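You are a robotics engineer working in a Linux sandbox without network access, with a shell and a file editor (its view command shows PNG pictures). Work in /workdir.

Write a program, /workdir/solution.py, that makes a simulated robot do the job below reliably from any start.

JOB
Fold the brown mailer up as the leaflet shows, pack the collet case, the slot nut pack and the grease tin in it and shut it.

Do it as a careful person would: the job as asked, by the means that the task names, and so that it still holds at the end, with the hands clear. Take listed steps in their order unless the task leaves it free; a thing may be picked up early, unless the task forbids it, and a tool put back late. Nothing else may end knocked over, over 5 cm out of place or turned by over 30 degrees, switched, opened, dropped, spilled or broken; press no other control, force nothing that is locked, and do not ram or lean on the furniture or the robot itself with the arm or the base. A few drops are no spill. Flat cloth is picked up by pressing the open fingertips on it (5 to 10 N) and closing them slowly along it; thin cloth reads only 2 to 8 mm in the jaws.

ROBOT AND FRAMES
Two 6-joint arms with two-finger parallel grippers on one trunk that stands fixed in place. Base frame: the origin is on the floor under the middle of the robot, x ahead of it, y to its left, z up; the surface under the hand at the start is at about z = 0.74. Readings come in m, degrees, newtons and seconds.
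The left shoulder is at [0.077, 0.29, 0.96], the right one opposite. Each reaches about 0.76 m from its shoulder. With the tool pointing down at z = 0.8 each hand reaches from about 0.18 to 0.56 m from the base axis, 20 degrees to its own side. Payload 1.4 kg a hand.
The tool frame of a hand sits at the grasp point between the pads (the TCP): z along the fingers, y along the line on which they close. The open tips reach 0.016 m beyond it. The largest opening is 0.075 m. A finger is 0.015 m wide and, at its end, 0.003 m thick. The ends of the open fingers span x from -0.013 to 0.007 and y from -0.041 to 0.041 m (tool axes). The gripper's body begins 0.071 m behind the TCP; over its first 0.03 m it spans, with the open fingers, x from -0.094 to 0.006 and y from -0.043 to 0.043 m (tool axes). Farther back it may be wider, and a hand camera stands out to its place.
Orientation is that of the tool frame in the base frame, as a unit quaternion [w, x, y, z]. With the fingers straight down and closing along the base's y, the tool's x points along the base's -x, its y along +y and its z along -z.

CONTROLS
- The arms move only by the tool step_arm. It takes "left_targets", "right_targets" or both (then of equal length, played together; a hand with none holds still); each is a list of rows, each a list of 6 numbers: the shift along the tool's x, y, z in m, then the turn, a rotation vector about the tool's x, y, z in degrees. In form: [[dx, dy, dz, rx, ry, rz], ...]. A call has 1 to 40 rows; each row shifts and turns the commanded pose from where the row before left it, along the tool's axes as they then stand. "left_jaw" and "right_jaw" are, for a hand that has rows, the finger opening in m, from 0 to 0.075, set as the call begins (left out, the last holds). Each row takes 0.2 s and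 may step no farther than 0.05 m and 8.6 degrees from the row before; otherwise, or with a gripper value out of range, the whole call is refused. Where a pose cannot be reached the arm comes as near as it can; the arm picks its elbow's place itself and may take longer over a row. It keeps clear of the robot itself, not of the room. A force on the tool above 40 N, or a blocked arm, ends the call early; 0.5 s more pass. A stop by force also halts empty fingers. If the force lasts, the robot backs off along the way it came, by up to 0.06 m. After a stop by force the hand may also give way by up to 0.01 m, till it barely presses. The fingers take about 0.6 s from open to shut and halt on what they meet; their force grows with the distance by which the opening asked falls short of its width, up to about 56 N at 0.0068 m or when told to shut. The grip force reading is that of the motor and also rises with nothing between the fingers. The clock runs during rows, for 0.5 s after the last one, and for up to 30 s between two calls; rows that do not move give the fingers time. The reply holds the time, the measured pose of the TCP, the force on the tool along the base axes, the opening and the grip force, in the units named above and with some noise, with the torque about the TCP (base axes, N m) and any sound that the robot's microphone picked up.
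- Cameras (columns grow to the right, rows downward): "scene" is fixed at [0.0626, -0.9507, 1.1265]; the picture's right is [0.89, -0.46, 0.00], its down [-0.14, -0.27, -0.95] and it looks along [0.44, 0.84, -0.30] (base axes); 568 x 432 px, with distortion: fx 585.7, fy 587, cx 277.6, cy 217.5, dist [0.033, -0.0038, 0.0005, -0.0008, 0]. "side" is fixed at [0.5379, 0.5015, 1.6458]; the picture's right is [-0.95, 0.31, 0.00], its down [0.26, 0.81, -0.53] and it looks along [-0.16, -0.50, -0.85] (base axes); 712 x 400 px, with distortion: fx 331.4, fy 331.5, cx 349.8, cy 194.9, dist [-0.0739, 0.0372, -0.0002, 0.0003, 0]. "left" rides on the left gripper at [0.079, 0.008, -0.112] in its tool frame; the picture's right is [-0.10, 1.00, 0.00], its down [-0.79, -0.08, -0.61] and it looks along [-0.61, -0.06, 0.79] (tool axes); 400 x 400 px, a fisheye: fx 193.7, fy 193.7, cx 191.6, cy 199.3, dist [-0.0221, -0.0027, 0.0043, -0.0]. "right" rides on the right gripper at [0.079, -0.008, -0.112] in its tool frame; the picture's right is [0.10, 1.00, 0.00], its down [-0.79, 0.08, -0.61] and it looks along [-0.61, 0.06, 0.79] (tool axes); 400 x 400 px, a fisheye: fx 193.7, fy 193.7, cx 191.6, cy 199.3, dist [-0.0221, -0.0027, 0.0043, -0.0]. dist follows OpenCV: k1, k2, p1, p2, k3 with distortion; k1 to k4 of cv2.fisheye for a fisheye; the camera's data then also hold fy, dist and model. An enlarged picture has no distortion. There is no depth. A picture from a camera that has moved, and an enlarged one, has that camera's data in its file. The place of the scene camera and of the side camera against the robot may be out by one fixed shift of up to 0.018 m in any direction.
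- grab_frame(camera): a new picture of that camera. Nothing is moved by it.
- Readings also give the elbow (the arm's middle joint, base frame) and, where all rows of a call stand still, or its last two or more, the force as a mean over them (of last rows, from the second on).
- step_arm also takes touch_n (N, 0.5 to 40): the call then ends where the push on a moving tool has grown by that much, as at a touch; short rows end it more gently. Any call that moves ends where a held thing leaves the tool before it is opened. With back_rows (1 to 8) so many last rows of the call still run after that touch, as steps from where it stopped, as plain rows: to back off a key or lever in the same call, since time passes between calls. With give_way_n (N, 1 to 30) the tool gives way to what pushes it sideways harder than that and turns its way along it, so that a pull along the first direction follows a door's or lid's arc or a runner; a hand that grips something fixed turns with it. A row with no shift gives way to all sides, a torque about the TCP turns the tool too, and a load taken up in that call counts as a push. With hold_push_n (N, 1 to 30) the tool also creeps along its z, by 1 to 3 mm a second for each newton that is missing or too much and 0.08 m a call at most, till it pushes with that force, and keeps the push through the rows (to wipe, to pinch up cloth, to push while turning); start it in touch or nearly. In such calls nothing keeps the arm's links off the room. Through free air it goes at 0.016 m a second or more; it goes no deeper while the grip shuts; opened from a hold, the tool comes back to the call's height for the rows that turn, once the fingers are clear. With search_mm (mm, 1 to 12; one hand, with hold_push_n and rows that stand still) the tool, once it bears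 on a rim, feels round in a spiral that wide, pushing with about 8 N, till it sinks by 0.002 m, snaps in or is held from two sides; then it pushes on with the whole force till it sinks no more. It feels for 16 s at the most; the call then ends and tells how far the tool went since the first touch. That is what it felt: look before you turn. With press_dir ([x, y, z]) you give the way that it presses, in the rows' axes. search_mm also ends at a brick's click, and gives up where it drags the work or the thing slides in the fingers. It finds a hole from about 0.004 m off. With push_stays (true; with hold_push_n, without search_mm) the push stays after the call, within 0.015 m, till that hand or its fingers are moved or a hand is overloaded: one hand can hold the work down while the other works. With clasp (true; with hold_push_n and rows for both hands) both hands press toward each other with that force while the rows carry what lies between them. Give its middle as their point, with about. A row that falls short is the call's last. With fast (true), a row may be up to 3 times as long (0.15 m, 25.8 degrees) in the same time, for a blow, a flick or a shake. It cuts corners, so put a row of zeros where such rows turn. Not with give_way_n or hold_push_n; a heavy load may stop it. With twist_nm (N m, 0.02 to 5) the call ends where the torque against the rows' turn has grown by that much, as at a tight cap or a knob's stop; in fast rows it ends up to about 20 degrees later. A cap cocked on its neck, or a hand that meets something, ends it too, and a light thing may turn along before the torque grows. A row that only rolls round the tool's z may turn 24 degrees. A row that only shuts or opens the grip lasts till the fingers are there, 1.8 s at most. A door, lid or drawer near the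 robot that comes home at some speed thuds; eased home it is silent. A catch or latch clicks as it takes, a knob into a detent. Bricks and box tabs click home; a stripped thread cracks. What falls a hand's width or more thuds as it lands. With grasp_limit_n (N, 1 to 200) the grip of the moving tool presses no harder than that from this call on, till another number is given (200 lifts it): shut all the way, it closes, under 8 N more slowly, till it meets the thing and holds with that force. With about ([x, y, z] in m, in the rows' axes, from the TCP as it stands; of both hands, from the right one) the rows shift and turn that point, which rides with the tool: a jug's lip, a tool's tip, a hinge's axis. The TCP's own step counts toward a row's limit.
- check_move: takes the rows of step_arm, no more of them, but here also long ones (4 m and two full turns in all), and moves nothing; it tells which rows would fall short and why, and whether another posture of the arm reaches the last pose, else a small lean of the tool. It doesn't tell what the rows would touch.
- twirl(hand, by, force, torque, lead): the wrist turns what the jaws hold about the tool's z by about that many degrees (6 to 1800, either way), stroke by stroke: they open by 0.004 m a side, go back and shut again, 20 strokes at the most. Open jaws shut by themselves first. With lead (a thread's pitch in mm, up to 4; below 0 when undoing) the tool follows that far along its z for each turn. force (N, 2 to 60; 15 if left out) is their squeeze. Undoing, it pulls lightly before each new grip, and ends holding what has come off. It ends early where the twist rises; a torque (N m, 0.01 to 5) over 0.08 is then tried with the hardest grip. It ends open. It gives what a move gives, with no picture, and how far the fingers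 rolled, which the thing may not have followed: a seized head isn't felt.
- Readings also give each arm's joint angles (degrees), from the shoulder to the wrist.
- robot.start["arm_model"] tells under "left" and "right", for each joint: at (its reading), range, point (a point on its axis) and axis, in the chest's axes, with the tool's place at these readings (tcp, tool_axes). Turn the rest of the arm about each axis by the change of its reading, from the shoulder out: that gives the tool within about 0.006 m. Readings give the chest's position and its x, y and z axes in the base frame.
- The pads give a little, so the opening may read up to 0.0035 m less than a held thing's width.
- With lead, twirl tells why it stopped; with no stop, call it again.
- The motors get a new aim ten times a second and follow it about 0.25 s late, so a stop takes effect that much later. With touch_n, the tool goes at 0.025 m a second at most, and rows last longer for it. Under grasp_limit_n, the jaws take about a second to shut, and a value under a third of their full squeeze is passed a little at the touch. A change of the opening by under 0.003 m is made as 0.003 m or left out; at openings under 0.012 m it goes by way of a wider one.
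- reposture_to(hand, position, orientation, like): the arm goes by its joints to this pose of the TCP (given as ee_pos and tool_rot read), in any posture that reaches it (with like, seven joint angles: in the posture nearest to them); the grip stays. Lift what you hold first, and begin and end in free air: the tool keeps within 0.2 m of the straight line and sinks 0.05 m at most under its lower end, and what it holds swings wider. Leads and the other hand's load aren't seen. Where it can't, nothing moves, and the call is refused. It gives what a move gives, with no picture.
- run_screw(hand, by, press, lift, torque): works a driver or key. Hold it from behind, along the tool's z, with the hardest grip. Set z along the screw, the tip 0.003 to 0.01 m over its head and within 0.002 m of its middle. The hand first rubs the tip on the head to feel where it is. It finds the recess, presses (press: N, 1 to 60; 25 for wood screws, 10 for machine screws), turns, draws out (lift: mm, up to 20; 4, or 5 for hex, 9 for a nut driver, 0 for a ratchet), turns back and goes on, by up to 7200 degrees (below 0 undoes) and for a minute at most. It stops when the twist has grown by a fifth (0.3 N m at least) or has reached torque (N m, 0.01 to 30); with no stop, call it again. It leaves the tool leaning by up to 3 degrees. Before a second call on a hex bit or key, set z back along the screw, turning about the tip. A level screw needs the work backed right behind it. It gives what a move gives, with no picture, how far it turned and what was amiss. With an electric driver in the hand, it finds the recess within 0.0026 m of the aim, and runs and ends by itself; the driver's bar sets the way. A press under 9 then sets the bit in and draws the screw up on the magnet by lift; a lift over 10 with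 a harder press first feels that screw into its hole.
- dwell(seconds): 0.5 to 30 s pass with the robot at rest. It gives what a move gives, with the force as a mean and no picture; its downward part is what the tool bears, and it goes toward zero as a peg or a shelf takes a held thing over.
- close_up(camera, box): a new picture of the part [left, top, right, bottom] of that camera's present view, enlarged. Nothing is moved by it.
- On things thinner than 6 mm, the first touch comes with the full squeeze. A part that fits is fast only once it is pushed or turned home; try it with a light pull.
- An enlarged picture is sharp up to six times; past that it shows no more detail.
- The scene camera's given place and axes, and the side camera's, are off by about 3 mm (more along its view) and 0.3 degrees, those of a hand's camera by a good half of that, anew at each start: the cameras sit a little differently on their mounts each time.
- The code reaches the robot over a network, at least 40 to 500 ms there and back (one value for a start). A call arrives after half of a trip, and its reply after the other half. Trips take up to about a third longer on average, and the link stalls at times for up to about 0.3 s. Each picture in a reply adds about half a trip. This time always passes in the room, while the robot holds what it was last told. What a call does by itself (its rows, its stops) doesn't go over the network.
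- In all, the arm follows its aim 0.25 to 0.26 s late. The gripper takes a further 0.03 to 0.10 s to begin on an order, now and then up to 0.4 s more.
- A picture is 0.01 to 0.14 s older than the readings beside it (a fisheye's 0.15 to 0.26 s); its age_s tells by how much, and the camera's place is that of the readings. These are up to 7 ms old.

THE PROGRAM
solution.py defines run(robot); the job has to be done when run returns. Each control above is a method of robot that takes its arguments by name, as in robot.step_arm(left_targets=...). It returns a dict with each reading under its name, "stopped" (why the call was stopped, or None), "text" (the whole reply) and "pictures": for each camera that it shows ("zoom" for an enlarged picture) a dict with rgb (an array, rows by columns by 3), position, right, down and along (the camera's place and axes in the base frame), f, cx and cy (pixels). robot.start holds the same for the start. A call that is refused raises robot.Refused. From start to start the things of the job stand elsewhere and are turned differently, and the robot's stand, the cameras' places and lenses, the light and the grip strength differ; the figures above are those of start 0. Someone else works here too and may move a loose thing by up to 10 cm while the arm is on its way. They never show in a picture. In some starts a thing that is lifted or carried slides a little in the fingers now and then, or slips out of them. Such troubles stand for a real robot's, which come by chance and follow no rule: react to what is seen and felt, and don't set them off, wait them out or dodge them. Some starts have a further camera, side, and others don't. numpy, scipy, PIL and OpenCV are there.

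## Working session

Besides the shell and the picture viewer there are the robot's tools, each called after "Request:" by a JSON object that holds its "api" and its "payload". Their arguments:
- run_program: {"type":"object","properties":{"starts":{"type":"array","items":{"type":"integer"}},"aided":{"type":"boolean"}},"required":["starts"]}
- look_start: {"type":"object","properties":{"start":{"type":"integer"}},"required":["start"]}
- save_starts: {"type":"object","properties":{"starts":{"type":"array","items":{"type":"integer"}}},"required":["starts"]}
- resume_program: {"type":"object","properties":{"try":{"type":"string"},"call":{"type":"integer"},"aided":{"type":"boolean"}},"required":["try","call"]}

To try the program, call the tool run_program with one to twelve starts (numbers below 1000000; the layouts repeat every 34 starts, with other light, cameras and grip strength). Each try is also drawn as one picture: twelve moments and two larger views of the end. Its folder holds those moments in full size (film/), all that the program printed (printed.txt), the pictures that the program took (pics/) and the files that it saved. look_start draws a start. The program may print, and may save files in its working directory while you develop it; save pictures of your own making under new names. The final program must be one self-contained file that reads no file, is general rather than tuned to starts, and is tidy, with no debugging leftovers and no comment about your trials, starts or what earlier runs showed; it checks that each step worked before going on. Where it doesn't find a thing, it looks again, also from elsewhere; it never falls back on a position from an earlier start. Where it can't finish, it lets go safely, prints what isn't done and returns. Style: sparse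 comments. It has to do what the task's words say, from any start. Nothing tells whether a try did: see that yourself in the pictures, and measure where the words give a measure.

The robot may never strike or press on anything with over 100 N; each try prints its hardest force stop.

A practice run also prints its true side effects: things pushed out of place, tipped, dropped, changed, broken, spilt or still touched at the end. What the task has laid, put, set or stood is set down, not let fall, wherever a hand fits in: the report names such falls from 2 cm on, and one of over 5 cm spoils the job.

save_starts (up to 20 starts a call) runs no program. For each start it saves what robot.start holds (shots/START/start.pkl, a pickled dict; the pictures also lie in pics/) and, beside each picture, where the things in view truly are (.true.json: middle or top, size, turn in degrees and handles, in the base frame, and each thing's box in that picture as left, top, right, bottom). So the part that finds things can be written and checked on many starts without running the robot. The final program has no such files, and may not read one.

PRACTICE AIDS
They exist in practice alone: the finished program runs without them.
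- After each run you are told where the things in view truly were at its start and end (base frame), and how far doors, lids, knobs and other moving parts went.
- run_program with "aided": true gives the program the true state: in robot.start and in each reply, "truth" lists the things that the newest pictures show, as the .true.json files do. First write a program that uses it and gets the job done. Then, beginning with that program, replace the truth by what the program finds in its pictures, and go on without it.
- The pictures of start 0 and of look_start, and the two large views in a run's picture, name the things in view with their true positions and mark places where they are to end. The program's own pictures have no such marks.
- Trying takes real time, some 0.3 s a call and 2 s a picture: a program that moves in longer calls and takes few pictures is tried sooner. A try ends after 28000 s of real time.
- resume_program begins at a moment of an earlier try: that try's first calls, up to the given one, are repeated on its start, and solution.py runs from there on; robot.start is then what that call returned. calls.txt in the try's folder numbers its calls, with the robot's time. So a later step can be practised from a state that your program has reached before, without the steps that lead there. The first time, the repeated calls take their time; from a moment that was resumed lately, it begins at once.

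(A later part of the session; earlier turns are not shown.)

```bash
cd /workdir; cat src/h_pack.py src/i_close.py src/j_main.py; sed -n 72,82p src/f_move.py; cat dev/aid.py
```

```text
# ---------------------------------------------------------------- packing
class Packer(Folder):
    def over_berth(self, thing, height, u=None, back=0, push=0):
        R = self.axes @ Ry(thing.tilt) @ askew(180, 0, -90, DIP)
        place = self.centre + self.axes @ (thing.berth[0] if u is None else u, thing.berth[1] - back, height)
        return Pose(place, R, self.grasp(thing, place, 0, DIP).at, -push * UP)

    def inside(self, thing):
        return (abs((thing.place - self.centre) @ self.axes)[:2] < (75, 45)).all()

    def packed(self, thing):
        """Whether its place is in the box and the last views show its colour there."""
        shown = sum(view.overlap(view.colours[thing.colour], [thing.outline(view, *thing.place[:2], thing.yaw)]) for view in self.views)
        tell(self, f'{thing.name} shown {shown}')
        return shown > 40 and self.inside(thing)

    def fetch(self, thing):
        """Bring a thing to just above its berth; returns the hand that has it there, if any."""
        held = self.pick_up(thing, (DIP,), 45)
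        if not held:
            return self.park(thing, self.work_area, self.work_area)
        arm = held[0]
        try:
            self.travel({arm: self.over_berth(thing, 50, -190 * arm.side, 12)})
            self.carry(arm, thing, self.over_berth(thing, 78, -160 * arm.side, 12), self.over_berth(thing, 76, back=12),
                       self.over_berth(thing, 62, back=3), self.over_berth(thing, 40), speed=70)
            return arm
        except Trouble as trouble:
            print(f'carrying the {thing.name}: {trouble}')
        if self.holds(arm, thing):
            self.shift(arm, UP * max(90 - arm.point()[2], 0), speed=60)
            self.rig.move(arm, self.over_berth(thing, 80, -190 * arm.side, 12), speed=60)
            self.put_down(arm, thing, DIP)
        else:
            thing.place = arm.point() * (1, 1, 0)
            self.back_off()
        self.find(thing, arm)

    def stow(self, thing):
        """Set a thing down in its berth; one that should be in the box and does not show there is looked for."""
        if self.inside(thing):
            return self.find(thing)
        rig, arm = self.rig, self.fetch(thing)
        if arm:
            floor = 3 + thing.size[1] / 2 * abs(sin(thing.tilt))
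            with suppress(Trouble):
                rig.settle(arm)
                rig.move(arm, self.over_berth(thing, floor + 10), speed=50, rest=0)
                rig.move(arm, self.over_berth(thing, floor), self.over_berth(thing, floor, push=3), speed=25)
            tell(self, 'down', arm, self.over_berth(thing, 0).at * [1, arm.side, 1])
            thing.place, thing.yaw = self.over_berth(thing, 0).place, self.state[2] + 90
            rig.move(arm, self.over_berth(thing, floor), jaw=thing.size[1] + 6, rest=3)
            rig.move(arm, self.over_berth(thing, 40), self.over_berth(thing, 70, back=8), speed=60, rest=0)
            rig.move(arm, self.over_berth(thing, 90, -190 * arm.side, 20))

    def pack(self):
        for thing in self.things:
            self.attempt(f'packing the {thing.name}', lambda: self.stow(thing), None, lambda: self.packed(thing), 7, needed=False)
            if not self.inside(thing):
                raise Trouble(f'the {thing.name} is not in the mailer')
            tell(self, str(where(self)))


# ---------------------------------------------------------------- shutting
ACROSS = aim(Rz(15) @ Ry(22) @ ALONG, A([0, -1, 0]))
# Tuck flap, push on it, draw along it.
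FLAP_BEND = ((2, 3, 0), (12, 6.2, .8), (25, 6.5, .8), (40, 6.5, .5), (70, 6.2, 0), (82, 5.7, .6))
# Lid, tuck flap, push on the flap, push on the lid.
FLAP_IN = ((52, 86, 5.7, 3), (53, 102, 6, 4.5), (54, 118, 6.2, 5.5), (62, 116, 5.8, 6.5), (68, 110, 5.6, 6.5), (72, 105, 5.4, 6.5))


class Closer(Packer):
    def both(self, pose, *stages, **options):
        return self.rig.lines({arm: [pose(arm, *stage) for stage in stages] for arm in self.arms}, **options)

    def on_lid(self, arm, lid, push=0., gap=0, draw=0., along=50, u=30):
        """Fingertips on the outside of the lid."""
        return self.on_panel(arm, 'lid', {'back': 90, 'lid': lid}, (u, 107 + along, -4 - gap), lean(165, 42, 175), CORNER, A([0, draw, push]), True)

    def on_flap(self, lid, tuck, push=0., gap=0, draw=0.):
        """The left fingertips on the outside of the tuck flap, as square to it as the wrist allows."""
        R = Rx(np.clip(lid + tuck - 90, -22, 42)) @ lean(180, np.interp(tuck, (0, 50), (36, 24)), 180)
        return self.on_panel(self.left, 'tuck', {'back': 90, 'lid': lid, 'tuck': tuck}, (-35, 246, -2.5 - gap + .5 * push), R, CORNER, A([0, draw, push]), True)

    def shim(self, arm, out=0, height=0, push=0):
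        """Shut fingers laid across the top of a side wall, under the wing."""
        return self.at(arm, (-85 - out, -40, 59.5 + height), ACROSS, TIP - UP * 9, -push * UP)

    def approach_flap(self, lid, tuck):
        self.rig.swing({self.left: self.at(self.left, (-150, -10, 190), lean(172, 40, 180), CORNER)}, {self.left: 0})
        self.rig.move(self.left, self.on_flap(38, tuck / 2, 0, 22), self.on_flap(lid, tuck), speed=60, rest=0)

    def raise_lid(self):
        """Lift a lid whose flap has stayed outside, with a finger under the flap, and bend the flap anew."""
        rig, (L, R), lid, tuck = self.rig, self.arms, self.angles['lid'], min(self.angles['tuck'], 60)

        def pose(lid, push=0., gap=0, out=0):
            return self.on_panel(L, 'tuck', {'back': 90, 'lid': lid, 'tuck': tuck}, (-40 - out, 243, 6 + gap), ACROSS, TIP - UP * 9, -push * UP, True)

        self.travel({L: pose(lid, 0, 6, 90), R: self.shim(R, 60, 30)}, {L: 0, R: 0})
        rig.move(R, self.shim(R, 12, 8), self.shim(R, 12), self.shim(R, 12, 0, 10), speed=30)
        rig.move(L, pose(lid, 0, 6), *(pose(a, 1) for a in np.linspace(lid, min(lid, 64), 2)), speed=60)
        tell(self, 'raised', L)
        rig.move(L, pose(66, 0, 4), pose(66, 0, 8, 100), speed=60)
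        tell(self, 'off', L)
        self.approach_flap(50, tuck - 8)
        rig.move(L, *(self.on_flap(51, *stage) for stage in ((60, 2), (76, 4), (100, 5.5, 0, 1), (125, 5.5, 0, 1.5))), speed=35)
        tell(self, 'bent', L, CORNER)
        rig.wait(8)
        rig.move(L, self.on_flap(51, 105, 3), self.on_flap(51, 84, 1.5), speed=35)
        tell(self, 'bent', L, CORNER)
        rig.move(R, self.shim(R, 12), self.shim(R, 14, 4), self.shim(R, 50, 10), speed=40)

    def tuck_wings(self):
        """Each hand pinches a wing, turns it in and tips the lid, which comes to rest on the right fingers."""
        rig, (L, R), back, start = self.rig, self.arms, self.angles['back'], self.angles['lid']

        def pose(arm, lid, wing, draw=0, out=0, aside=0, skew=54):
            way, wing = A([cos(skew), -sin(skew), 0]), max(wing, min(self.angles['wing' + END[arm.side]], 80))
            pose = self.on_panel(arm, 'wingL', {'back': back, 'lid': lid, 'wingL': wing}, (-108, 180, -aside) - unit((1, -1, 0)) * out, aim(way, A([0, -1, 0])))
            pose.push += self.axes @ Rx(lid) @ A([0, -.9, -.6]) * draw
            return pose

        def let_go(arm):
            rig.move(arm, pose(arm, 40, 87), jaw=18, rest=3)
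            rig.move(arm, pose(arm, 39, 87, 0, 30, 0, 58), pose(arm, 25, 80, 0, 45, 50, 62), speed=60)

        self.travel({arm: pose(arm, start, 0, 0, 60) for arm in self.arms}, {arm: 36 for arm in self.arms})
        self.both(pose, (start, 0), speed=60)
        for arm in self.arms:
            rig.settle(arm)
        self.both(pose, (start, 0), jaws={arm: 0 for arm in self.arms}, rest=4)
        tell(self, 'pinched', L)
        tell(self, 'pinched', R)
        self.both(pose, (min(start, 3), 30), (3, 60), (6, 91, .6), speed=60)
        tell(self, 'over', L)
        for arm in self.arms:
            self.still_pinched(arm)
        self.both(pose, (14, 91, 1), (41, 91, 1), speed=40)
        tell(self, 'tipped', L)
        rig.wait(4)
        rig.lines({R: [pose(R, 41, 90, 2)], L: [pose(L, 40, 88)]}, speed=40)
        let_go(L)
        self.approach_flap(38, 0)
        rig.lines({R: [pose(R, 41, 88)], L: [self.on_flap(41, 2, 1.8)]}, speed=25)
        let_go(R)
        tell(self, 'off', L, CORNER)
        rig.swing({R: self.shim(R, 70, 40)}, {R: 0})
        rig.move(R, self.shim(R, 30, 4), speed=60)
        rig.settle(R)
        rig.move(R, self.shim(R, 0, 3), self.shim(R), self.shim(R, 0, 0, 6), speed=30)
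        tell(self, 'shim', R, TIP - UP * 9)

    def bend_flap(self):
        """Bend the flap while the lid rests on the right fingers, then draw these out."""
        rig, (L, R) = self.rig, self.arms
        for tuck, push, draw in FLAP_BEND:
            rig.move(L, self.on_flap(51, tuck, push, 0, draw), speed=35)
        rig.move(R, self.shim(R), self.shim(R, 5, 3), self.shim(R, 50, 10), speed=40)
        tell(self, 'unshim', L, CORNER)

    def press_home(self, share):
        """Hold the flap bent in while the other hand presses the lid down."""
        rig, (L, R) = self.rig, self.arms
        rig.swing({R: self.at(R, (-150, 40, 125), lean(165, 42, 175), CORNER)})
        rig.move(R, self.on_lid(R, 50, 0, 20), self.on_lid(R, 50), speed=60)
        for lid, tuck, push, press in FLAP_IN:
            rig.lines({L: [self.on_flap(lid, tuck, push * share)], R: [self.on_lid(R, lid, press * share, 0, 1)]}, speed=30)
            tell(self, f'{lid} {tuck}', L, CORNER)
        rig.move(L, self.on_flap(72, 103), self.on_flap(66, 100, 0, 25), self.on_flap(60, 90, 0, 60), speed=40)
        tell(self, 'off', R, CORNER)
        for step in ((80, 8), (90, 12), (90, 20)):
            rig.move(R, self.on_lid(R, *step), speed=30)
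            tell(self, f'{step}', R, CORNER)
        rig.wait(8)
        rig.move(R, self.on_lid(R, 90), self.on_lid(R, 90, 0, 50), speed=30)
        tell(self, 'off')

    def shut(self):
        def reached(*angles):
            expected.update(zip(('lid', 'tuck', 'wingL', 'wingR'), angles))

        def step():
            again = self.angles['lid'] > 35
            if again:
                reached((55, 15), (self.angles['tuck'], 10), (87, 4), (87, 4))
                self.raise_lid()
            else:
                self.square_box()
                reached((20, 15), (0, 6), (50, 20), (50, 20))
                self.tuck_wings()
                reached((50, 15), (40, 20), (87, 4), (87, 4))
                self.bend_flap()
            reached((60, 20), (50, 20), (87, 4), (87, 4))
            self.press_home(.75 if again else 1)
            reached((90, 8), (90, 20), (90, 0), (90, 0))

        expected = {}
        self.attempt('shutting the lid', step, expected, lambda: self.stand(78, 'lid') and self.stand(65, 'tuck'), 4)


def run(robot):
    job = Closer(robot)
    steps = {'finding the mailer': job.survey, 'bringing it into place': job.arrange, 'raising the front wall': job.fold_front,
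             'raising the back wall': job.fold_back, 'folding the ears in': job.fold_ears, 'rolling the side walls in': job.fold_sides,
             'packing the things': job.pack, 'shutting the lid': job.shut}
    try:
        for what, step in list(steps.items()):
            step()
            del steps[what]
        print('The mailer is folded, packed and shut.')
    except Trouble as trouble:
        print(f'Stopped: {trouble}. Not done: {", ".join(steps)}.')
    if job.bench:
        with suppress(Trouble):
            job.back_off()
            job.withdraw()
                    return
        raise Trouble(f'the {thing.name} is not to be found')

    def grasp(self, thing, place, heading, dip, height=0, push=0):
        """Jaws across a thing, the camera toward `heading`; the tool point is the middle of its underside."""
        R = askew(heading - 90, 0, heading, dip)
        at = TIP + R.T @ Rz(heading) @ A([(-15 - thing.berth[1]) * dip / DIP, 0, BITE - thing.size[2]])
        return Pose(place + UP * height, R, at, -push * UP)

    def grasp_ease(self, arm, thing, place, heading, dip):
        others = [other for other in self.things if other is not thing and other.place is not None]


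# ---------------------------------------------------------------- practice aids
import pickle, json, time
np.set_printoptions(precision=1, suppress=True, linewidth=200)
SHORT = {'front wall': 'front', 'back wall': 'back', 'lid': 'lid', 'tuck flap': 'tuck'}
for _w, _e in (('left', 'L'), ('right', 'R')):
    SHORT.update({f'{_w} front ear': 'front ear' + _e, f'{_w} back ear': 'back ear' + _e, f'{_w} lid wing': 'wing' + _e,
                  f'{_w} outer wall': 'outer' + _e, f'{_w} wall top': 'top' + _e, f'{_w} inner wall': 'inner' + _e})
def true_state(reading):
    th = {t['name']: t for t in reading.get('truth', [])}; m = th.get('brown mailer')
    ang = {SHORT[n[13:]]: t['now'] for n, t in th.items() if 'now' in t and n[13:] in SHORT}
    if m is None: return None, None, ang, th
    c = A(m['centre']) * 1000 - TABLE; yaw = m['yaw']; fr = panel_frames(ang); num = 0
    for n, t in th.items():
        k = SHORT.get(n[13:])
        if k and 'pivot' in t and k[:3] in ('out', 'top') and (k[0] == 'o' or 'outer' + k[-1] in ang):
            R, s = fr[k]; l = R @ [*PANELS[k][1], 0] + s; d = A(t['pivot']) * 1000 - TABLE - c
            num += complex(d[0], d[1]) * complex(l[0], l[1]).conjugate()
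    if abs(num) > 1e4: yaw = yaw + np.clip(wrap(np.degrees(np.angle(num)) - yaw), -.5, .5)
    B = Rz(yaw); loc = lambda n, k: (A(th['brown mailer ' + n][k]) * 1000 - TABLE - A([c[0], c[1], 0])) @ B
    for w, sg in (('back', 1), ('front', -1)):
        for e in ('left', 'right'):
            if w not in ang and f'brown mailer {e} {w} ear' in th:
                a = A(th[f'brown mailer {e} {w} ear']['axis']) @ B * (1 if e == 'left' else -1); ang[w] = np.degrees(np.arctan2(a[2] * sg, a[1]))
    for e in ('left', 'right'):
        if f'brown mailer {e} lid wing' in th:
            a = A(th[f'brown mailer {e} lid wing']['axis']) @ B * (1 if e == 'left' else -1); tot = np.degrees(np.arctan2(a[2], a[1]))
            if 'back' in ang and 'lid' not in ang: ang['lid'] = wrap(tot - ang['back'])
            if 'lid' in ang and 'back' not in ang: ang['back'] = wrap(tot - ang['lid'])
    return c, yaw, dict(sorted(ang.items(), key=lambda i: NAMES.index(i[0]))), th
def tell(job, tag='', arm=None, at=TIP, last={}):
    c, yaw, ang, th = true_state(job.rig.reading); s = ''
    if arm is not None: s = f' at {job.local(arm, A(at, float)).round().astype(int)} F {(-arm.force @ job.axes * [arm.side, 1, 1]).round().astype(int)} w{arm.width:.1f}'
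    print(f'[{job.rig.n}] {tag}{s} |', '' if c is None else f'{c[0]:.0f},{c[1]:.0f} y{yaw:.1f} t{th["brown mailer"]["tilt"]}',
          ' '.join(f"{k.replace('front ear', 'fe').replace('back ear', 'be')}={v:.0f}" for k, v in ang.items() if abs(v - last.get(k, 0)) > 1.2)); last.update({k: v for k, v in ang.items() if abs(v - last.get(k, 0)) > 1.2})
def see(job):
    c, yaw, ang, th = true_state(job.rig.reading)
    if c is not None: job.centre, job.axes = A([c[0], c[1], 0]), Rz(yaw)
    job.angles.update(ang)
    for t in job.things:
        if t.name in th: t.place, t.yaw = (A(th[t.name]['centre']) * 1000 - TABLE) * [1, 1, 0], th[t.name]['yaw']
def where(job):
    c, yaw, ang, th = true_state(job.rig.reading); c, B = (job.centre, job.axes) if c is None else (c * [1, 1, 0], Rz(yaw))
    return {t.name[:4]: ((((A(th[t.name]['centre']) * 1000 - TABLE) - c) @ B).round().astype(int).tolist(), th[t.name]['tilt']) for t in job.things if t.name in th}
_call = Rig.call; NEAR = []; JOB = []
_row = Arm.row
def _watched(self, q, *a):
    if JOB and JOB[0].bench:
        c, r = hull(self.side, q + self.fix[:6], self.jaw); g = JOB[0].bench.room(c) - r; NEAR.append((g.min(), self.name, g.argmin()))
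    return _row(self, q, *a)
Arm.row = _watched
def _counted(self, control, **k):
    r = _call(self, control, **k); self.n += 1
    if NEAR:
        g, name, i = min(NEAR); NEAR.clear()
        if g < 6: print(f'  [{self.n}] near {name} sphere {i} {g:.0f}')
    if r.get('stopped'): print(f'  [{self.n}] stopped:', r['stopped'][:110])
    odd = [l for l in r.get('text', '').split('\n') if l.strip() and not l.startswith(('t:', 'left_', 'right_', 'chest', 'left joints allow', 'right joints allow', 'truth', 'stops so far'))]
    if odd and control not in ('close_up', 'grab_frame') and not r.get('stopped'): print(f'  [{self.n}] text:', ' / '.join(odd).replace('out of reach, approached as far as the arm can', 'short')[:200])
    snd = [l for l in r.get('text', '').split('\n') if re.search('click|sound|thud|hear', l)]
    if snd and r.get('stopped'): print(f'  [{self.n}] SOUND', snd[0][:100])
    self.bad += bool(r.get('stopped') or 'out of reach' in r.get('text', ''))
    if self.bad > 14: raise SystemExit
    return r
Rig.call = _counted; Rig.n = 0; Rig.bad = 0
def snap(job, cam='scene', P=(0, 30, 50), half=170, name=None):
    c = job.cams.get(cam) or job.cams['scene']; cam = cam if cam in job.cams else 'scene'
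    d = (job.centre + job.axes @ A(P, float) + TABLE) / 1000 - c['position']; z = d @ c['along']
    x = d @ c['right'] / z * c['f'] + c['cx']; y = d @ c['down'] / z * c['f'] + c['cy']; r = half / 1000 / z * c['f']; H, W = c['rgb'].shape[:2]
    im = job.rig.call('close_up', camera=cam, box=[int(max(0, x - r)), int(max(0, y - r * .75)), int(min(W, x + r)), int(min(H, y + r * .75))])['pictures']['zoom']['rgb']
    job.snaps.append(cv2.putText(cv2.resize(im, (480, 360), interpolation=cv2.INTER_AREA), f'{job.rig.n} {name or ""}', (4, 16), 0, .55, (255, 255, 0), 1))
    S = job.snaps + [job.snaps[0] * 0] * (-len(job.snaps) % 3)
    cv2.imwrite('snaps.png', np.vstack([np.hstack(S[i:i + 3]) for i in range(0, len(S), 3)])[..., ::-1])
def save(job, tag):
    d = dict(arms=[a.__dict__ for a in job.arms], things=[t.__dict__ for t in job.things], bench=job.bench.__dict__, n=job.rig.n, cams=job.cams,
             rest={k: v for k, v in job.__dict__.items() if k in ('state', 'work_area', 'gauge', 'slips')})
    pickle.dump(d, open(f'state_{tag}.pkl', 'wb')); print(f'== saved {tag} at call {job.rig.n} t={job.rig.reading["t"]:.0f}')
def begin(robot, run=None, tag=None):
    st = robot.start
    if run: robot.start = pickle.load(open('/workdir/shots/9/start.pkl', 'rb'))
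    job = Closer(robot); JOB.append(job); job.snaps = []; job.gauge = np.zeros(3); job.cams = {k: v for k, v in st.get('pictures', {}).items() if k in ('scene', 'side')}
    if run:
        d = pickle.load(open(f'/workdir/runs/{run}/state_{tag}.pkl', 'rb')); job.rig.n = d['n']; job.cams = d['cams']; job.rig.reading = robot.start = st
        for o, v in zip([*job.arms, *job.things], d['arms'] + d['things']): o.__dict__.update(v)
        for a, v in zip(job.arms, d['arms']): a.balance = v.get('balance')
        job.bench = Bench.__new__(Bench); job.bench.__dict__.update(d['bench']); job.__dict__.update(d['rest']); job.locate(job.state); job.choose_stations()
        if 'left_ee_pos' in st:
            for a in job.arms: a.read(st)
    return job
def compare(job, tag='seen'):
    c, yaw, ang, th = true_state(job.rig.reading)
    if c is None: return print(f'[{job.rig.n}] {tag}', job.state[:3], {k: round(v) for k, v in job.angles.items() if abs(v) > 3})
    e = job.state[:3] - (*c[:2], yaw); e[2] = wrap(e[2])
    print(f'[{job.rig.n}] {tag} {job.state[:3]} err {e}', ' '.join(f"{k.replace('front ear', 'fe').replace('back ear', 'be')}={v:.0f}/{job.angles[k]:.0f}" for k, v in ang.items() if abs(v - job.angles[k]) > 3))
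def spy(cls, name, after):
    f = getattr(cls, name)
    def g(self, *a, **k):
        r = f(self, *a, **k); after(self, r, *a); return r
    setattr(cls, name, g)
def _found(job, r, t, arm=None):
    th = true_state(job.rig.reading)[3]
    if arm and t.name in th: print(f'[{job.rig.n}] {t.name[:6]} {t.place[:2]} err {t.place[:2] - A(th[t.name]["centre"][:2]) * 1000} {0 if t.round else wrap(2 * (t.yaw - th[t.name]["yaw"])) / 2:.0f}')
spy(Job, 'inspect', lambda job, r, *a: compare(job)); spy(Mover, 'find', _found)
spy(Mover, 'drag', lambda job, r, c, d, p: tell(job, f'drag {c[0][:, :2].round().astype(int).tolist()} {d} {p[0]} -> {p[-1]}'))
def zoom(job, arm, P, half, size=720):
    c = job.rig.call('grab_frame', camera=arm.name)['pictures'][arm.name]
    d = (job.centre + job.axes @ A(P, float) + TABLE) / 1000 - c['position']; x, y, z = d @ c['right'], d @ c['down'], d @ c['along']
    r = np.hypot(x, y); th = np.arctan2(r, z); u, v = c['cx'] + c['f'] * th * x / r, c['cy'] + c['f'] * th * y / r; h = half / 1000 / np.linalg.norm(d) * c['f']
    im = job.rig.call('close_up', camera=arm.name, box=[int(max(0, u - h)), int(max(0, v - h)), int(min(400, u + h)), int(min(400, v + h))])['pictures']['zoom']
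    job.zooms = getattr(job, 'zooms', []) + [cv2.resize(im['rgb'], (size, size))]; cv2.imwrite('zooms.png', np.hstack(job.zooms)[..., ::-1]); return im
STAGES = dict(s='survey', a='arrange', f='fold_front', b='fold_back', e='fold_ears', w='fold_sides', p='pack', z='shut')
def play(robot, stages='safbewpz', run=None, tag=None, fresh=True):
    import traceback
    job = begin(robot, run, tag)
    try:
        if run and fresh:
            for a in job.arms: a.reset(); a.adrift = True
            job.inspect()
        for k in stages:
            getattr(job, STAGES[k])()
            if k == 's': compare(job); job.choose_stations(); print('stations', *(s.goal for s in job.stations))
            save(job, k)
        if 'z' in stages: job.back_off(); job.withdraw()
    except Exception as e:
        print('FAILED', repr(e), [(f.name, f.lineno) for f in traceback.extract_tb(e.__traceback__)][1:]); tell(job)
    except SystemExit: print('too many stops')
    sys.stdout.flush(); open('log.txt', 'w').write(''.join(LOG)); _print(''.join(LOG[-3:])[-400:])
    return job
import sys, builtins, io
LOG = []; _print = builtins.print
def print(*a, **k):
    b = io.StringIO(); _print(*a, **k, file=b); LOG.append(b.getvalue()); open('log.txt', 'a').write(b.getvalue())
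def follow(job, base={}):
    c, yaw, ang, th = true_state(job.rig.reading); now = A([c[0], c[1], yaw]); base.setdefault('d', job.state[:3] - now)
    job.locate(np.r_[now + base['d'], job.state[3:]])
def fine(job, arm, tag):
    ang = true_state(job.rig.reading)[2]; e = END[arm.side]; o, t, i = (ang.get(k + e, np.nan) for k in SIDE)
    u = -93.2 - 53.1 * cos(o) - 6.8 * cos(o + t) - 54.4 * cos(o + t + i); z = 1.5 + 53.1 * sin(o) + 6.8 * sin(o + t) + 54.4 * sin(o + t + i)
    print(f'[{job.rig.n}] {tag} at {job.local(arm).round().astype(int)} Fz{-arm.force[2]:.0f} w{arm.width:.1f} g{job.rig.reading[arm.name + "_gripper_force"]} | {o} {t} {i} tab {u:.2f} {z:.2f} f{ang.get("front", 0):.0f} b{ang.get("back", 0):.0f}')
def verbose(lo=0, hi=9999, pics=True):
    c0 = Rig.call
    def c(self, control, **k):
        r = c0(self, control, **k)
        if control not in ('grab_frame', 'close_up') and lo <= self.n <= hi:
            print(self.n, control[:4], [len(v) for v in k.values() if isinstance(v, list)], *(f'{a.name[0]} F{a.force.round().astype(int)} p{a.point().round().astype(int)} q{a.q.round().astype(int)}' for a in self.arms if a.name + '_targets' in k or r['stopped']))
        if pics and control == 'step_arm' and (r['stopped'] or 'leant' in r['text']):
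            ims = []
            for cam in ('scene', 'side'):
                with suppress(Exception): ims.append(cv2.resize(self.robot.grab_frame(camera=cam)['pictures'][cam]['rgb'], (640, 440)))
            cv2.imwrite(f'stop{self.n}.png', np.hstack(ims)[..., ::-1])
            if lo <= self.n <= hi: raise SystemExit
        return r
    Rig.call = c
```

```bash
cd /workdir; cat src/c_robot.py src/b_model.py
```

```text
# ---------------------------------------------------------------- the arms
BACKLASH = A([.16, .04, 0, .03, .08, .03])
SAG = A([0, .04, .085, .34, .3, 0]) * 9.8e-3
BENCH = A([380, 0, 0.])
TIP = A([0, 0, 16.])
CAMERA = A([81, 8, -122])
NO_FORCE = np.zeros(3)


def true_pose(side, q, way, fix):
    """Where the tool is at joint readings q; fix holds the offsets of the joints and of the base."""
    p, R, points, axes = forward(side, q)
    weight = np.zeros(6)
    for centre, kg, last in (((points[1] + points[2]) / 2, 1.5, 2), ((points[2] + points[3]) / 2, 1., 3),
                             (points[4], .8, 4), (p - R @ [30, 0, 90], .6, 6)):
        lever = centre - points[:last]
        weight[:last] += kg * (axes[:last, 1] * lever[:, 0] - axes[:last, 0] * lever[:, 1])
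    p, R = forward(side, q + fix[:6] + SAG * weight - BACKLASH * way)[:2]
    tilt = rot(fix[9:12])
    return BENCH + tilt @ (p - BENCH) + fix[6:9], tilt @ R


class Arm:
    """One arm: its calibration, its joint friction and the pose last commanded."""

    def __init__(self, name, side, reading):
        self.name, self.side = name, side
        self.fix = np.zeros(18)
        self.lag = {1: A([.22, .55, .55, .3, .55, .43]), -1: A([.22, 1.05, .3, .65, .38, .5])}
        self.way = np.zeros(6)
        self.read(reading)
        (p, R), picture = self.shown, reading['pictures'][name]
        self.mount = R.T @ (A(picture['position']) * 1000 - TABLE - p), R.T @ np.c_[picture['right'], picture['down'], picture['along']]
        self.jaw, self.adrift, self.gentle, self.balance = self.width, False, False, None
        self.reset()

    def read(self, reading):
        w, x, y, z = reading[self.name + '_tool_rot']
        self.shown = A(reading[self.name + '_ee_pos']) * 1000 - TABLE, Rotation.from_quat([x, y, z, w]).as_matrix()
        self.q = inverse(self.side, *self.shown)
        self.width, self.squeeze = reading[self.name + '_width'] * 1000, reading[self.name + '_gripper_force']
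        self.force = A(reading.get(self.name + '_mean force', reading[self.name + '_wrist_force']))

    def reset(self):
        self.sent, self.goal, self.trim = self.shown, self.q, np.zeros(6)
        self.push = NO_FORCE

    def pose(self, q=None):
        return true_pose(self.side, self.q if q is None else q, self.way, self.fix)

    def point(self, at=TIP):
        p, R = self.pose()
        return p + R @ at

    def solve(self, p, R):
        """Joint readings at which the tool truly has this pose."""
        pa, Ra = p, R
        for _ in range(3):
            q = inverse(self.side, pa, Ra)
            pt, Rt = self.pose(q)
            pa, Ra = pa + p - pt, R @ Rt.T @ Ra
        return inverse(self.side, pa, Ra)

    def row(self, q, at=TIP, push=NO_FORCE):
        """Command that brings the joints to q against their friction, while the tool point pushes."""
        step = q - self.goal
        turned = (abs(step) > .06) & (np.sign(step) != self.way)
        self.way = np.where(turned, np.sign(step), self.way)
        self.trim = np.where(turned, 0, self.trim)
        self.goal, self.push = q, push
        p, R, points, axes = forward(self.side, q)
        load = np.cross(axes, p + R @ at - points) @ push / STIFFNESS
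        lead = np.where(self.way > 0, self.lag[1], self.lag[-1]) * self.way
        p, R = forward(self.side, np.clip(q + load + lead + self.trim, LOW - 1, HIGH + 1))[:2]
        # The robot refuses to send its camera within 37 mm of the mounting plate; a small deficit is made up ahead.
        x, _, z = p + R @ (CAMERA * (1, self.side, 1))
        off = max(abs(z - 130) - 35, 0)
        return p + (np.clip(150 + np.sqrt(37 ** 2 - off ** 2) - x, 0, 12) if off < 37 else 0, 0, 0), R

    def learn_lag(self):
        """After a move through free air, see how far each joint trails its command."""
        behind = (inverse(self.side, *self.sent) - self.q) * self.way
        for way, lag in self.lag.items():
            lag += np.where(self.way == way, np.clip(behind - lag, -.6, .6) * .25, 0)


class Pose:
    """The tool point `at` (tool axes) at `place` with orientation R, pushing with `push` newtons."""

    def __init__(self, place, R, at=TIP, push=NO_FORCE):
        self.place, self.R, self.at, self.push = A(place, float), R, A(at, float), A(push, float)

    def tool(self):
        return self.place - self.R @ self.at, self.R


class Rig:
    """Both arms, moved along true world poses."""

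    def __init__(self, robot):
        self.robot = robot
        self.left, self.right = Arm('left', LEFT, robot.start), Arm('right', RIGHT, robot.start)
        self.arms = self.left, self.right
        self.reading = robot.start
        self.clicks = 0

    def call(self, control, **arguments):
        try:
            reply = getattr(self.robot, control)(**arguments)
        except self.robot.Refused as refusal:
            raise Trouble(f'{control} was refused: {refusal}') from None
        if 'left_ee_pos' in reply:
            self.reading = reply
            self.clicks += sum(line.count('click') for line in reply['text'].split('\n') if 'heard' in line)
            for arm in self.arms:
                arm.read(reply)
        return reply

    def send(self, poses, jaws=None, squeeze=None):
        """Play lists of commanded poses, one list for each arm; `squeeze` limits the grip until the jaws are next set."""
        poses, options = {arm: list(seq) for arm, seq in poses.items()}, {}
        count = max(map(len, poses.values()))
        rows, path = {arm: [] for arm in poses}, {arm: [arm.sent] for arm in poses}
        for i in range(count):
            steps = {arm: (path[arm][-1], seq[min(i, len(seq) - 1)]) for arm, seq in poses.items()}
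            n = max(1 + int(max(np.linalg.norm(p - p0) / 48, np.linalg.norm(rotvec(R0.T @ R)) / 8.3))
                    for (p0, R0), (p, R) in steps.values())
            for arm, ((p0, R0), (p, R)) in steps.items():
                turn = rotvec(R0.T @ R) / n
                for k in range(1, n + 1):
                    rows[arm].append(np.r_[path[arm][-1][1].T @ (p - p0) / n / 1000, turn].tolist())
                    path[arm].append((p0 + (p - p0) * k / n, R0 @ rot(turn * k)))
        for arm, jaw in (jaws or {}).items():
            arm.jaw = float(np.clip(jaw, 0, 75))
            options[arm.name + '_jaw'] = arm.jaw / 1000
            if arm.gentle or squeeze:
                options['grasp_limit_n'], arm.gentle = squeeze or 200, bool(squeeze)
        for first in range(0, max(map(len, rows.values())), 40):
            targets = {arm.name + '_targets': seq[first:first + 40] for arm, seq in rows.items()}
            reply = self.call('step_arm', **targets, **options)
            short = re.search(r'out of reach.*?row (\d+)', reply['text'])
            if reply['stopped'] or short:
                for arm in self.arms if reply['stopped'] else poses:
                    arm.reset()
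                    arm.adrift = True
                    if not reply['stopped']:
                        arm.sent = path[arm][first + int(short[1]) - 1]
                raise Trouble(reply['stopped'] or 'a pose is out of reach')
        for arm in poses:
            arm.sent = path[arm][-1]
        for arm in poses:
            if np.linalg.norm(arm.pose(arm.goal)[0] - arm.pose()[0]) > 25 + 6 * np.linalg.norm(arm.push):
                arm.adrift = True
                if np.linalg.norm(arm.force) < 3:
                    arm.reset()
                raise Trouble(f'the {arm.name} hand is not where it was sent')

    def lines(self, paths, speed=100, jaws=None, rest=1, squeeze=None):
        """Straight lines through each arm's waypoints, in step, at `speed` mm a second."""
        rows = {arm: [] for arm in paths}
        last = {arm: (*arm.pose(arm.goal), arm.push) for arm in paths}
        for goals in zip(*paths.values()):
            legs, n = {}, 1
            for arm, goal in zip(paths, goals):
                p0, R0, push0 = last[arm]
                start, turn = p0 + R0 @ goal.at, rotvec(R0.T @ goal.R)
                legs[arm], last[arm] = (goal, start, R0, turn, push0), (*goal.tool(), goal.push)
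                n = max(n, 1 + int(max(np.linalg.norm(goal.place - start) / (speed * .2),
                                       np.linalg.norm(turn) / min(6, 2 + speed / 25),
                                       np.linalg.norm(goal.push - push0) / (.8 + .25 * np.linalg.norm(push0)))))
            for arm, (goal, start, R0, turn, push0) in legs.items():
                for s in np.arange(1, n + 1) / n:
                    R = R0 @ rot(turn * s)
                    q = arm.solve(start + (goal.place - start) * s - R @ goal.at, R)
                    if leeway(q) < -11:
                        raise Trouble(f'the {arm.name} arm cannot reach')
                    rows[arm].append(arm.row(in_range(arm.side, q, goal.at), goal.at, push0 + (goal.push - push0) * s))
        self.send({arm: seq + seq[-1:] * rest for arm, seq in rows.items()}, jaws, squeeze)

    def move(self, arm, *waypoints, jaw=None, **options):
        self.lines({arm: waypoints}, jaws=None if jaw is None else {arm: jaw}, **options)

    def swing(self, goals, jaws=None, rest=1):
        """Joint-wise move through free air to one pose for each arm."""
        def rows(arm):
            q0, (p, R) = arm.goal, goals[arm].tool()
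            q1 = arm.solve(p, R)
            n = 1 + int(max(abs(q1 - q0).max() / 7, np.linalg.norm(p - arm.pose(q0)[0]) / 35))
            way = [arm.row(q0 + (q1 - q0) * s) for s in np.arange(1, n + 1) / n]
            return way + way[-1:] * rest

        self.send({arm: rows(arm) for arm in goals}, jaws)
        for arm in goals:
            if arm.adrift and np.linalg.norm(arm.force) < 15:
                self.resync(arm)
                self.send({arm: rows(arm)})

    def resync(self, arm):
        """After a stop the robot's command is only roughly known: set it outright, in free air."""
        p, R = arm.shown
        x, y, z, w = Rotation.from_matrix(R).as_quat()
        with suppress(Trouble):
            reply = self.call('reposture_to', hand=arm.name, position=((p + TABLE + UP * 8) / 1000).tolist(),
                              orientation=[w, x, y, z], like=np.insert(arm.q, 2, 0).tolist())
            arm.reset()
            if not reply['stopped']:
                arm.sent, arm.adrift = (p + UP * 8, R), False

    def settle(self, arm, within=1.):
        """Take out what joint friction has left of the error, in free air."""
        for _ in range(3):
            goal = arm.goal
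            error = goal - arm.q
            if np.linalg.norm(arm.pose(goal)[0] - arm.pose()[0]) < within or abs(error).max() > 3:
                return
            short = np.sign(error) == arm.way
            arm.trim = arm.trim + np.where(short, error, 0)
            arm.goal = np.where(short | (abs(error) < .12), goal, arm.q)
            self.send({arm: [arm.row(goal)] * 2})

    def grip(self, arm, jaw, rows=4):
        self.send({arm: [arm.sent] * rows}, {arm: jaw})

    def wait(self, seconds):
        self.call('dwell', seconds=seconds)


# ---------------------------------------------------------------- the mailer
# Its frame: u along the length, v toward the lid, z up. L is the end with u < 0.
def _mirror(outline):
    return [(-u, v) for u, v in outline[::-1]]


def _both(outline):
    return outline + _mirror(outline)


def _panels():
    ear = [(90, 57), (136.5, 57), (140, 60.5), (140, 88.5), (115.5, 102.6), (90, 105)]
    wing = [(82, 108.5), (95, 111), (104, 118), (114, 131), (125.8, 154), (125.8, 189), (82, 204.5)]
    panels = {
        'base': (None, (0, 0), (0, 1), _both([(93.2, -54), (93.2, 54)])),
        'front': ('base', (0, -54), (0, -1), _both([(90, -106.6), (90, -54)])),
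        'back': ('base', (0, 54), (0, 1), _both([(90, 54), (90, 107.1)])),
        'lid': ('back', (0, 107.1), (0, 1), _both([(82, 107.1), (82, 211.7)])),
        'tuck': ('lid', (0, 211.7), (0, 1), _both([(77.3, 211.7), (77.3, 240), (74, 248), (68, 254.5), (56, 257.3)]))}
    for end, s in (('L', -1), ('R', 1)):
        for name, parent, crease, outline in (
                ('front ear', 'front', 90, [(u, -v) for u, v in ear[::-1]]),
                ('back ear', 'back', 90, ear),
                ('wing', 'lid', 82, wing),
                ('outer', 'base', 93.2, [(93.2, -55.3), (146.3, -55.3), (146.3, 55.3), (93.2, 55.3)]),
                ('top', 'outer' + end, 146.3, [(146.3, -52), (153.1, -51.6), (153.1, 51.6), (146.3, 52)]),
                ('inner', 'top' + end, 153.1, [(153.1, -51.6), (204.2, -48.3), (204.2, 48.3), (153.1, 51.6)])):
            panels[name + end] = parent, (crease * s, 0), (s, 0), outline if s > 0 else _mirror(outline)
    return panels


# name: parent, point on the crease, way from the crease to the free edge, outline
PANELS = _panels()
NAMES = list(PANELS)
CREASES = NAMES[1:]
HALF = 1.5


def panel_frames(angles):
    """Rotation and shift that take each panel's flat (u, v, 0) into the mailer's frame."""
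    frames = {'base': (np.eye(3), UP * HALF)}
    for name in CREASES:
        parent, (u, v), (du, dv), _ = PANELS[name]
        R, t = frames[parent]
        turn, p = rot(A([dv, -du, 0]) * angles.get(name, 0.)), A([u, v, 0.])
        frames[name] = R @ turn, t + R @ (p - turn @ p)
    return frames
```

```bash
cd /workdir; cat dev/q.sh; for s in 226 206; do echo "--- $s"; awk '/saved e/,/saved w/' runs/139_start$s/log.txt | grep -v near | cut -c1-190 | head -60; done
```

```text
#!/bin/bash
# q.sh RUN_startN AFTER_PATTERN LINES
awk "/$2/{f=1} f" /workdir/runs/$1/log.txt | sed 's/ t0 */ /; s/  */ /g; s/\[ /[/g; s/(the readings.*//' | grep -v "${4:-^xxx}" | cut -c1-${W:-135} | head -${3:-30}
--- 226
== saved e at call 205 t=501
[209] span -5 z -2.2 -0.4 | 371,109 y-84.5 t0 
[211] drag [[-204, 0], [204, 0]] (3, 3) [367.1 106.2 -84. ] -> [368.  103.6 -90. ] | 373,99 y-90.7 t0 back=78
[214] seen [369.  105.2 -90.3] err [-4.   6.2  0.5] beR=79/83
[218] straddle at [-98   0   3] F [  0   0 -11] w43.7 | 373,99 y-90.7 t0 
[222] prised 25 r52/54 at [-197    0   22] F [ 6  1 -1] w52.6 | 373,99 y-90.7 t0 outerR=4 topR=9 innerR=8
[223] prised 63 r50/54 at [-173    0   45] F [4 1 0] w52.2 | 373,99 y-90.7 t0 topR=39 innerR=17
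[224] let go | 373,99 y-90.7 t0 outerR=-0 topR=16 innerR=4
[231] under at [-191   -3    5] F [1 0 0] w32.0 | 373,99 y-90.7 t0 
[232] scooped | 373,99 y-90.7 t0 outerR=16
[239] (90, 38, 17, 12, 38, 50, 3, 20, 0) at [-63  -3  81] F [ 1  1 -2] w49.9 | 373,99 y-90.7 t0 back=76 feR=90 beR=92 outerR=90 topR=41 innerR=17
[242] (90, 80, 20, 4, 38, 60, 3, 18, 1.8) at [-59  -4  58] F [ 0  0 -1] w59.9 | 373,99 y-90.7 t0 feR=88 beR=88 outerR=84 topR=71 innerR=30
[244] (90, 88, 58, 0, 36, 56, 3, 42, 1) at [-59  -3  25] F [ 0  1 -4] w56.2 | 373,99 y-90.7 t0 outerR=88 topR=61 innerR=81
[248] wring -16 at [-90   0  20] F [ -3   0 -16] w15.4 | 373,99 y-90.7 t0 back=79 feR=89 beR=89 outerR=89 topR=58 innerR=112
[249] wring -8 at [-91   1  20] F [ -3  -1 -15] w10.6 | 373,99 y-90.7 t0 topR=62 innerR=115
[250] wring -3 at [-92   0  19] F [ -1   2 -13] w8.6 | 373,99 y-90.7 t0 back=81 innerR=117
[251] wring 2 at [-91  -1  19] F [  4   2 -15] w8.4 | 373,99 y-90.7 t0 
[252] wring 7 at [-91  -1  19] F [  8   5 -15] w9.7 | 373,99 y-90.7 t0 topR=66 innerR=114
[253] wring 11 at [-91  -1  19] F [ 10   4 -15] w11.9 | 373,99 y-90.7 t0 topR=68 innerR=112
[258] wring -8 at [-90   1  21] F [ -6  -6 -11] w11.0 | 373,98 y-90.8 t0 topR=61 innerR=116
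[259] wring -3 at [-91   1  20] F [ -2   0 -14] w8.6 | 373,98 y-90.7 t0 topR=67 innerR=113
[260] wring 2 at [-91   2  20] F [  4   2 -15] w8.5 | 373,98 y-90.7 t0 
[261] wring 7 at [-91   1  20] F [  9   4 -16] w9.7 | 373,98 y-90.7 t0 topR=70 innerR=110
[262] wring 11 at [-92   2  20] F [  9   4 -15] w12.1 | 373,98 y-90.7 t0 topR=74 innerR=106
[267] wring -8 at [-91   1  21] F [ -7  -6 -12] w11.0 | 373,98 y-90.9 t0 topR=62 innerR=116
[268] wring -3 at [-92   2  21] F [ -1  -1 -14] w8.8 | 373,97 y-90.9 t0 topR=69 innerR=111
[269] wring 2 at [-92   2  21] F [  5   1 -16] w8.6 | 373,98 y-90.9 t0 back=83 topR=71 innerR=109
[270] wring 7 at [-92   2  20] F [  8   3 -15] w9.8 | 373,98 y-90.9 t0 topR=74 innerR=106
[271] wring 11 at [-92   2  20] F [ 10   3 -15] w12.0 | 373,98 y-90.9 t0 topR=78 innerR=102
[276] wring -16 at [-91   2  20] F [ -3  -1 -17] w15.2 | 373,97 y-90.9 t0 topR=69 innerR=104
[277] wring -8 at [-91   2  19] F [  0   2 -16] w11.8 | 373,97 y-90.9 t0 topR=71
[278] wring -3 at [-92   2  19] F [ -1   0 -14] w8.6 | 373,97 y-90.9 t0 innerR=110
[279] wring 2 at [-92   2  19] F [  4   1 -15] w8.6 | 373,97 y-90.9 t0 innerR=108
[280] wring 7 at [-92   2  19] F [  9   2 -15] w9.8 | 373,97 y-90.9 t0 topR=76 innerR=105
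  [281] text: heard: click, click
[281] wring 11 at [-92   2  19] F [ 11   3 -15] w11.9 | 373,97 y-90.9 t0 topR=80 innerR=101
[289] out | 373,98 y-91.0 t0 front=85 back=85 topR=71 innerR=108
[296] seen [369.5 103.3 -90.7] err [-3.5  5.3  0.5] outerR=90/94 topR=71/81 innerR=108/99
[302] wall held at [-89   0  15] F [  0   0 -11] w8.6 | 373,98 y-91.2 t0 topR=66 innerR=114
[306] prised 26 r53/54 at [-198   -5   23] F [ 7  1 -1] w52.3 | 373,98 y-91.2 t0 outerL=3 topL=11 innerL=10
[307] prised 56 r49/54 at [-178   -4   41] F [ 4  0 -1] w51.8 | 373,98 y-91.2 t0 outerL=2 topL=39 innerL=18
[308] let go | 373,98 y-91.2 t0 topL=16 innerL=5
[314] under at [-190   -3    7] F [ 1 -1  1] w31.7 | 373,98 y-91.2 t0 outerL=0
[315] scooped | 373,98 y-91.2 t0 outerL=16
[322] (90, 38, 17, 12, 38, 50, 3, 20, 0) at [-67  -5  77] F [-1  0 -3] w50.0 | 373,98 y-91.2 t0 feL=90 beL=90 outerL=90 topL=43 innerL=16
[325] (90, 80, 20, 4, 38, 60, 3, 18, 1.8) at [-66  -6  55] F [-1 -1  0] w59.9 | 373,98 y-91.2 t0 feL=88 beL=88 outerL=83 topL=89 innerL=14
[327] (90, 88, 58, 0, 36, 56, 3, 42, 1) at [-63  -4  21] F [-1  2 -2] w56.2 | 373,98 y-91.2 t0 feL=90 outerL=88 topL=96 innerL=47
[331] wring -16 at [-90  -1  19] F [  0   0 -10] w19.7 | 373,98 y-91.2 t0 innerL=63
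[332] wring -8 at [-89  -2  21] F [  2   2 -12] w19.0 | 373,98 y-91.2 t0 
[333] wring -3 at [-89  -2  21] F [  3   5 -19] w18.8 | 373,98 y-91.2 t0 
[334] wring 2 at [-88  -1  22] F [  4   4 -17] w19.0 | 373,98 y-91.2 t0 outerL=90 topL=93 innerL=67
[335] wring 7 at [-87  -2  22] F [  5   6 -18] w19.7 | 373,98 y-91.2 t0 feL=94 beL=94 topL=90 innerL=71
[336] wring 11 at [-87  -1  21] F [  8   4 -18] w20.9 | 373,98 y-91.2 t0 
[341] wring -8 at [-92   2  24] F [-1 -2 -9] w13.0 | 374,98 y-91.5 t0 feL=89 beL=89 topL=75 innerL=96
[342] wring -3 at [-94   3  24] F [ -2   2 -17] w9.5 | 374,98 y-91.5 t0 topL=70 innerL=108
[343] wring 2 at [-92   3  23] F [  1   2 -15] w8.6 | 374,98 y-91.5 t0 
[344] wring 7 at [-93   2  23] F [  5   2 -17] w9.6 | 374,98 y-91.5 t0 topL=76 innerL=105
  [345] text: heard: click, click
[345] wring 11 at [-93   3  23] F [  7   2 -18] w11.0 | 374,98 y-91.2 t0 topL=80 innerL=100
[353] out | 371,96 y-92.1 t0 front=88 back=87 topL=76 innerL=103 feR=85 outerR=52 topR=44 innerR=70
--- 206
== saved e at call 206 t=507
[210] span -6 z -2.0 -0.5 | 384,98 y-87.3 t0 
[212] drag [[-204, 0], [204, 0]] (3, 3) [375.9  82.2 -87.6] -> [374.   82.7 -90. ] | 383,91 y-89.8 t0 back=79
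[215] seen [373.8  85.4 -90.7] err [-9.2 -5.6 -1.1] feL=85/75 beL=80/73
[218] straddle at [-98   2   3] F [  1  -1 -10] w43.9 | 383,91 y-89.5 t0 
[222] prised 27 r50/54 at [-195   -1   23] F [7 2 0] w52.6 | 383,92 y-89.5 t0 outerR=3 topR=9 innerR=9
[223] prised 72 r44/54 at [-164    1   42] F [2 0 1] w51.6 | 383,92 y-89.4 t1 back=77 outerL=1 outerR=0 topR=-1 innerR=-1
[224] let go | 383,92 y-89.4 t0 outerL=0
rolling a side wall in: the finger slips off the edge
[235] seen [375.3  86.5 -90.3] err [-7.7 -5.5 -0.8] feL=85/75 beL=80/73 beR=77/80
[238] straddle at [-98   3   3] F [ 0 -2 -8] w43.7 | 383,92 y-89.5 t0 
[242] prised 24 r51/54 at [-197   -1   21] F [7 1 0] w52.6 | 383,92 y-89.4 t0 outerR=4 topR=8 innerR=7
[243] prised 48 r52/54 at [-185   -1   38] F [ 7  0 -2] w52.3 | 383,92 y-89.4 t0 outerR=-0 topR=26 innerR=19
[244] prised 53 r52/54 at [-181   -2   41] F [ 6  1 -2] w52.3 | 383,92 y-89.4 t0 topR=29 innerR=22
[245] let go | 383,92 y-89.4 t0 topR=10 innerR=6
[249] under at [-191   -4    4] F [ 0  1 -1] w31.9 | 383,92 y-89.4 t0 
[250] scooped | 383,92 y-89.3 t0 outerR=18
[257] (90, 38, 17, 12, 38, 50, 3, 20, 0) at [-65  -3  80] F [ 3  1 -3] w49.9 | 383,92 y-89.4 t0 back=75 feR=90 beR=93 outerR=90 topR=36 innerR=21
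[260] (90, 80, 20, 4, 38, 60, 3, 18, 1.8) at [-62  -3  57] F [ 1 -1 -1] w60.0 | 383,92 y-89.4 t0 feR=88 beR=88 outerR=84 topR=69 innerR=33
[262] (90, 88, 58, 0, 36, 56, 3, 42, 1) at [-58  -1  24] F [ 0  2 -3] w55.9 | 383,92 y-89.4 t0 beR=89 outerR=88 topR=57 innerR=84
  [263] stopped: stopped in row 4 (right hand): the held thing left the tool; the commanded pose is now the measured one
[267] wring -16 at [-89   1  18] F [ -6  -1 -15] w15.1 | 383,92 y-89.1 t0 back=78 outerR=90 innerR=113
[268] wring -8 at [-91   2  17] F [ -5  -1 -14] w10.1 | 383,92 y-89.1 t0 feR=90 topR=61 innerR=118
[269] wring -3 at [-91   2  17] F [  0   1 -13] w8.4 | 383,92 y-89.1 t0 back=81
[270] wring 2 at [-90   1  17] F [  4   3 -15] w8.4 | 383,92 y-89.1 t0 beR=90
[271] wring 7 at [-90   1  17] F [  8   3 -14] w9.6 | 383,92 y-89.1 t0 topR=65 innerR=115
[272] wring 11 at [-91   0  17] F [ 10   3 -16] w11.8 | 383,92 y-89.1 t0 topR=67 innerR=113
[277] wring -8 at [-91  -1  16] F [ -9  -6 -10] w10.6 | 383,91 y-89.5 t0 topR=61 innerR=117
[278] wring -3 at [-91   0  16] F [ -1  -1 -12] w8.6 | 383,91 y-89.3 t0 topR=66 innerR=113
[279] wring 2 at [-91  -1  16] F [  5   3 -15] w8.4 | 383,91 y-89.3 t0 
[280] wring 7 at [-91   0  16] F [  8   3 -16] w9.8 | 383,91 y-89.3 t0 topR=70 innerR=110
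[281] wring 11 at [-92  -1  16] F [ 10   5 -15] w12.0 | 383,91 y-89.5 t0 topR=74 innerR=106
[286] wring -8 at [-92   1  15] F [ -8  -7 -10] w10.8 | 383,91 y-89.7 t0 back=83 topR=63 innerR=115
[287] wring -3 at [-92   1  15] F [ -2  -1 -12] w8.6 | 383,90 y-89.7 t0 topR=69 innerR=111
[288] wring 2 at [-91   1  14] F [  3   1 -14] w8.4 | 383,90 y-89.7 t0 
[289] wring 7 at [-92   1  14] F [  8   3 -14] w9.8 | 383,90 y-89.7 t0 topR=73 innerR=107
[290] wring 11 at [-92   0  15] F [ 11   3 -13] w11.5 | 382,91 y-90.0 t0 topR=78 innerR=102
[295] wring -16 at [-91   1  16] F [ -9  -5 -11] w15.4 | 382,91 y-90.0 t0 topR=68 innerR=104
[296] wring -8 at [-91   1  15] F [ -2   0 -12] w12.0 | 382,90 y-90.0 t0 topR=71
[297] wring -3 at [-92   1  15] F [ -2  -1 -12] w8.6 | 382,90 y-90.0 t0 topR=69 innerR=111
[298] wring 2 at [-92   1  15] F [  2   1 -12] w8.6 | 382,90 y-90.0 t0 topR=70
[299] wring 7 at [-92   1  15] F [  8   2 -13] w9.6 | 382,90 y-90.0 t0 topR=73 innerR=107
  [300] text: heard: click, click
[300] wring 11 at [-92   1  15] F [  9   6 -14] w11.8 | 382,91 y-90.0 t0 topR=79 innerR=101
[308] out | 382,91 y-89.8 t0 front=85 back=85 lid=0 topR=71 innerR=108
[318] seen [373.1  85.2 -90.7] err [-8.9 -5.8 -0.9] feL=84/75 beL=79/74 topR=71/81
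[324] wall held at [-89   0  10] F [  0   0 -11] w8.6 | 382,91 y-90.0 t0 
[328] prised 24 r52/54 at [-198   -2   21] F [ 6  0 -1] w52.3 | 382,91 y-89.8 t0 outerL=4 topL=10 innerL=9
[329] prised 56 r49/54 at [-178   -2   41] F [4 0 0] w52.1 | 382,91 y-89.8 t0 outerL=0 topL=38 innerL=19
[330] let go | 382,91 y-89.8 t0 topL=15 innerL=5
[336] under at [-190   -4    5] F [1 0 1] w31.9 | 382,91 y-89.8 t0 
[337] scooped | 382,91 y-89.8 t0 outerL=17
[344] (90, 38, 17, 12, 38, 50, 3, 20, 0) at [-67  -1  78] F [ 0  0 -3] w49.9 | 382,91 y-89.7 t0 feL=90 beL=90 outerL=90 topL=41 innerL=17
[347] (90, 80, 20, 4, 38, 60, 3, 18, 1.8) at [-67  -3  55] F [ 0 -1 -2] w60.0 | 382,91 y-89.7 t0 feL=88 beL=88 outerL=83 topL=90 innerL=14
[349] (90, 88, 58, 0, 36, 56, 3, 42, 1) at [-64  -1  22] F [ 0  1 -2] w56.2 | 382,91 y-89.7 t0 feL=90 beL=90 outerL=88 topL=96 innerL=51
[353] wring -16 at [-88   1  20] F [  1   0 -10] w19.2 | 382,91 y-89.7 t0 innerL=64
[354] wring -8 at [-87   1  22] F [  2   2 -14] w18.7 | 382,91 y-89.7 t0 
[355] wring -3 at [-87   1  22] F [  4   5 -20] w18.7 | 382,91 y-89.7 t0 
[356] wring 2 at [-86   1  22] F [  4   5 -18] w19.2 | 382,91 y-89.7 t0 outerL=90 topL=90 innerL=71
[357] wring 7 at [-86   1  21] F [  7   5 -19] w20.2 | 382,91 y-89.7 t0 feL=94 beL=94
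```

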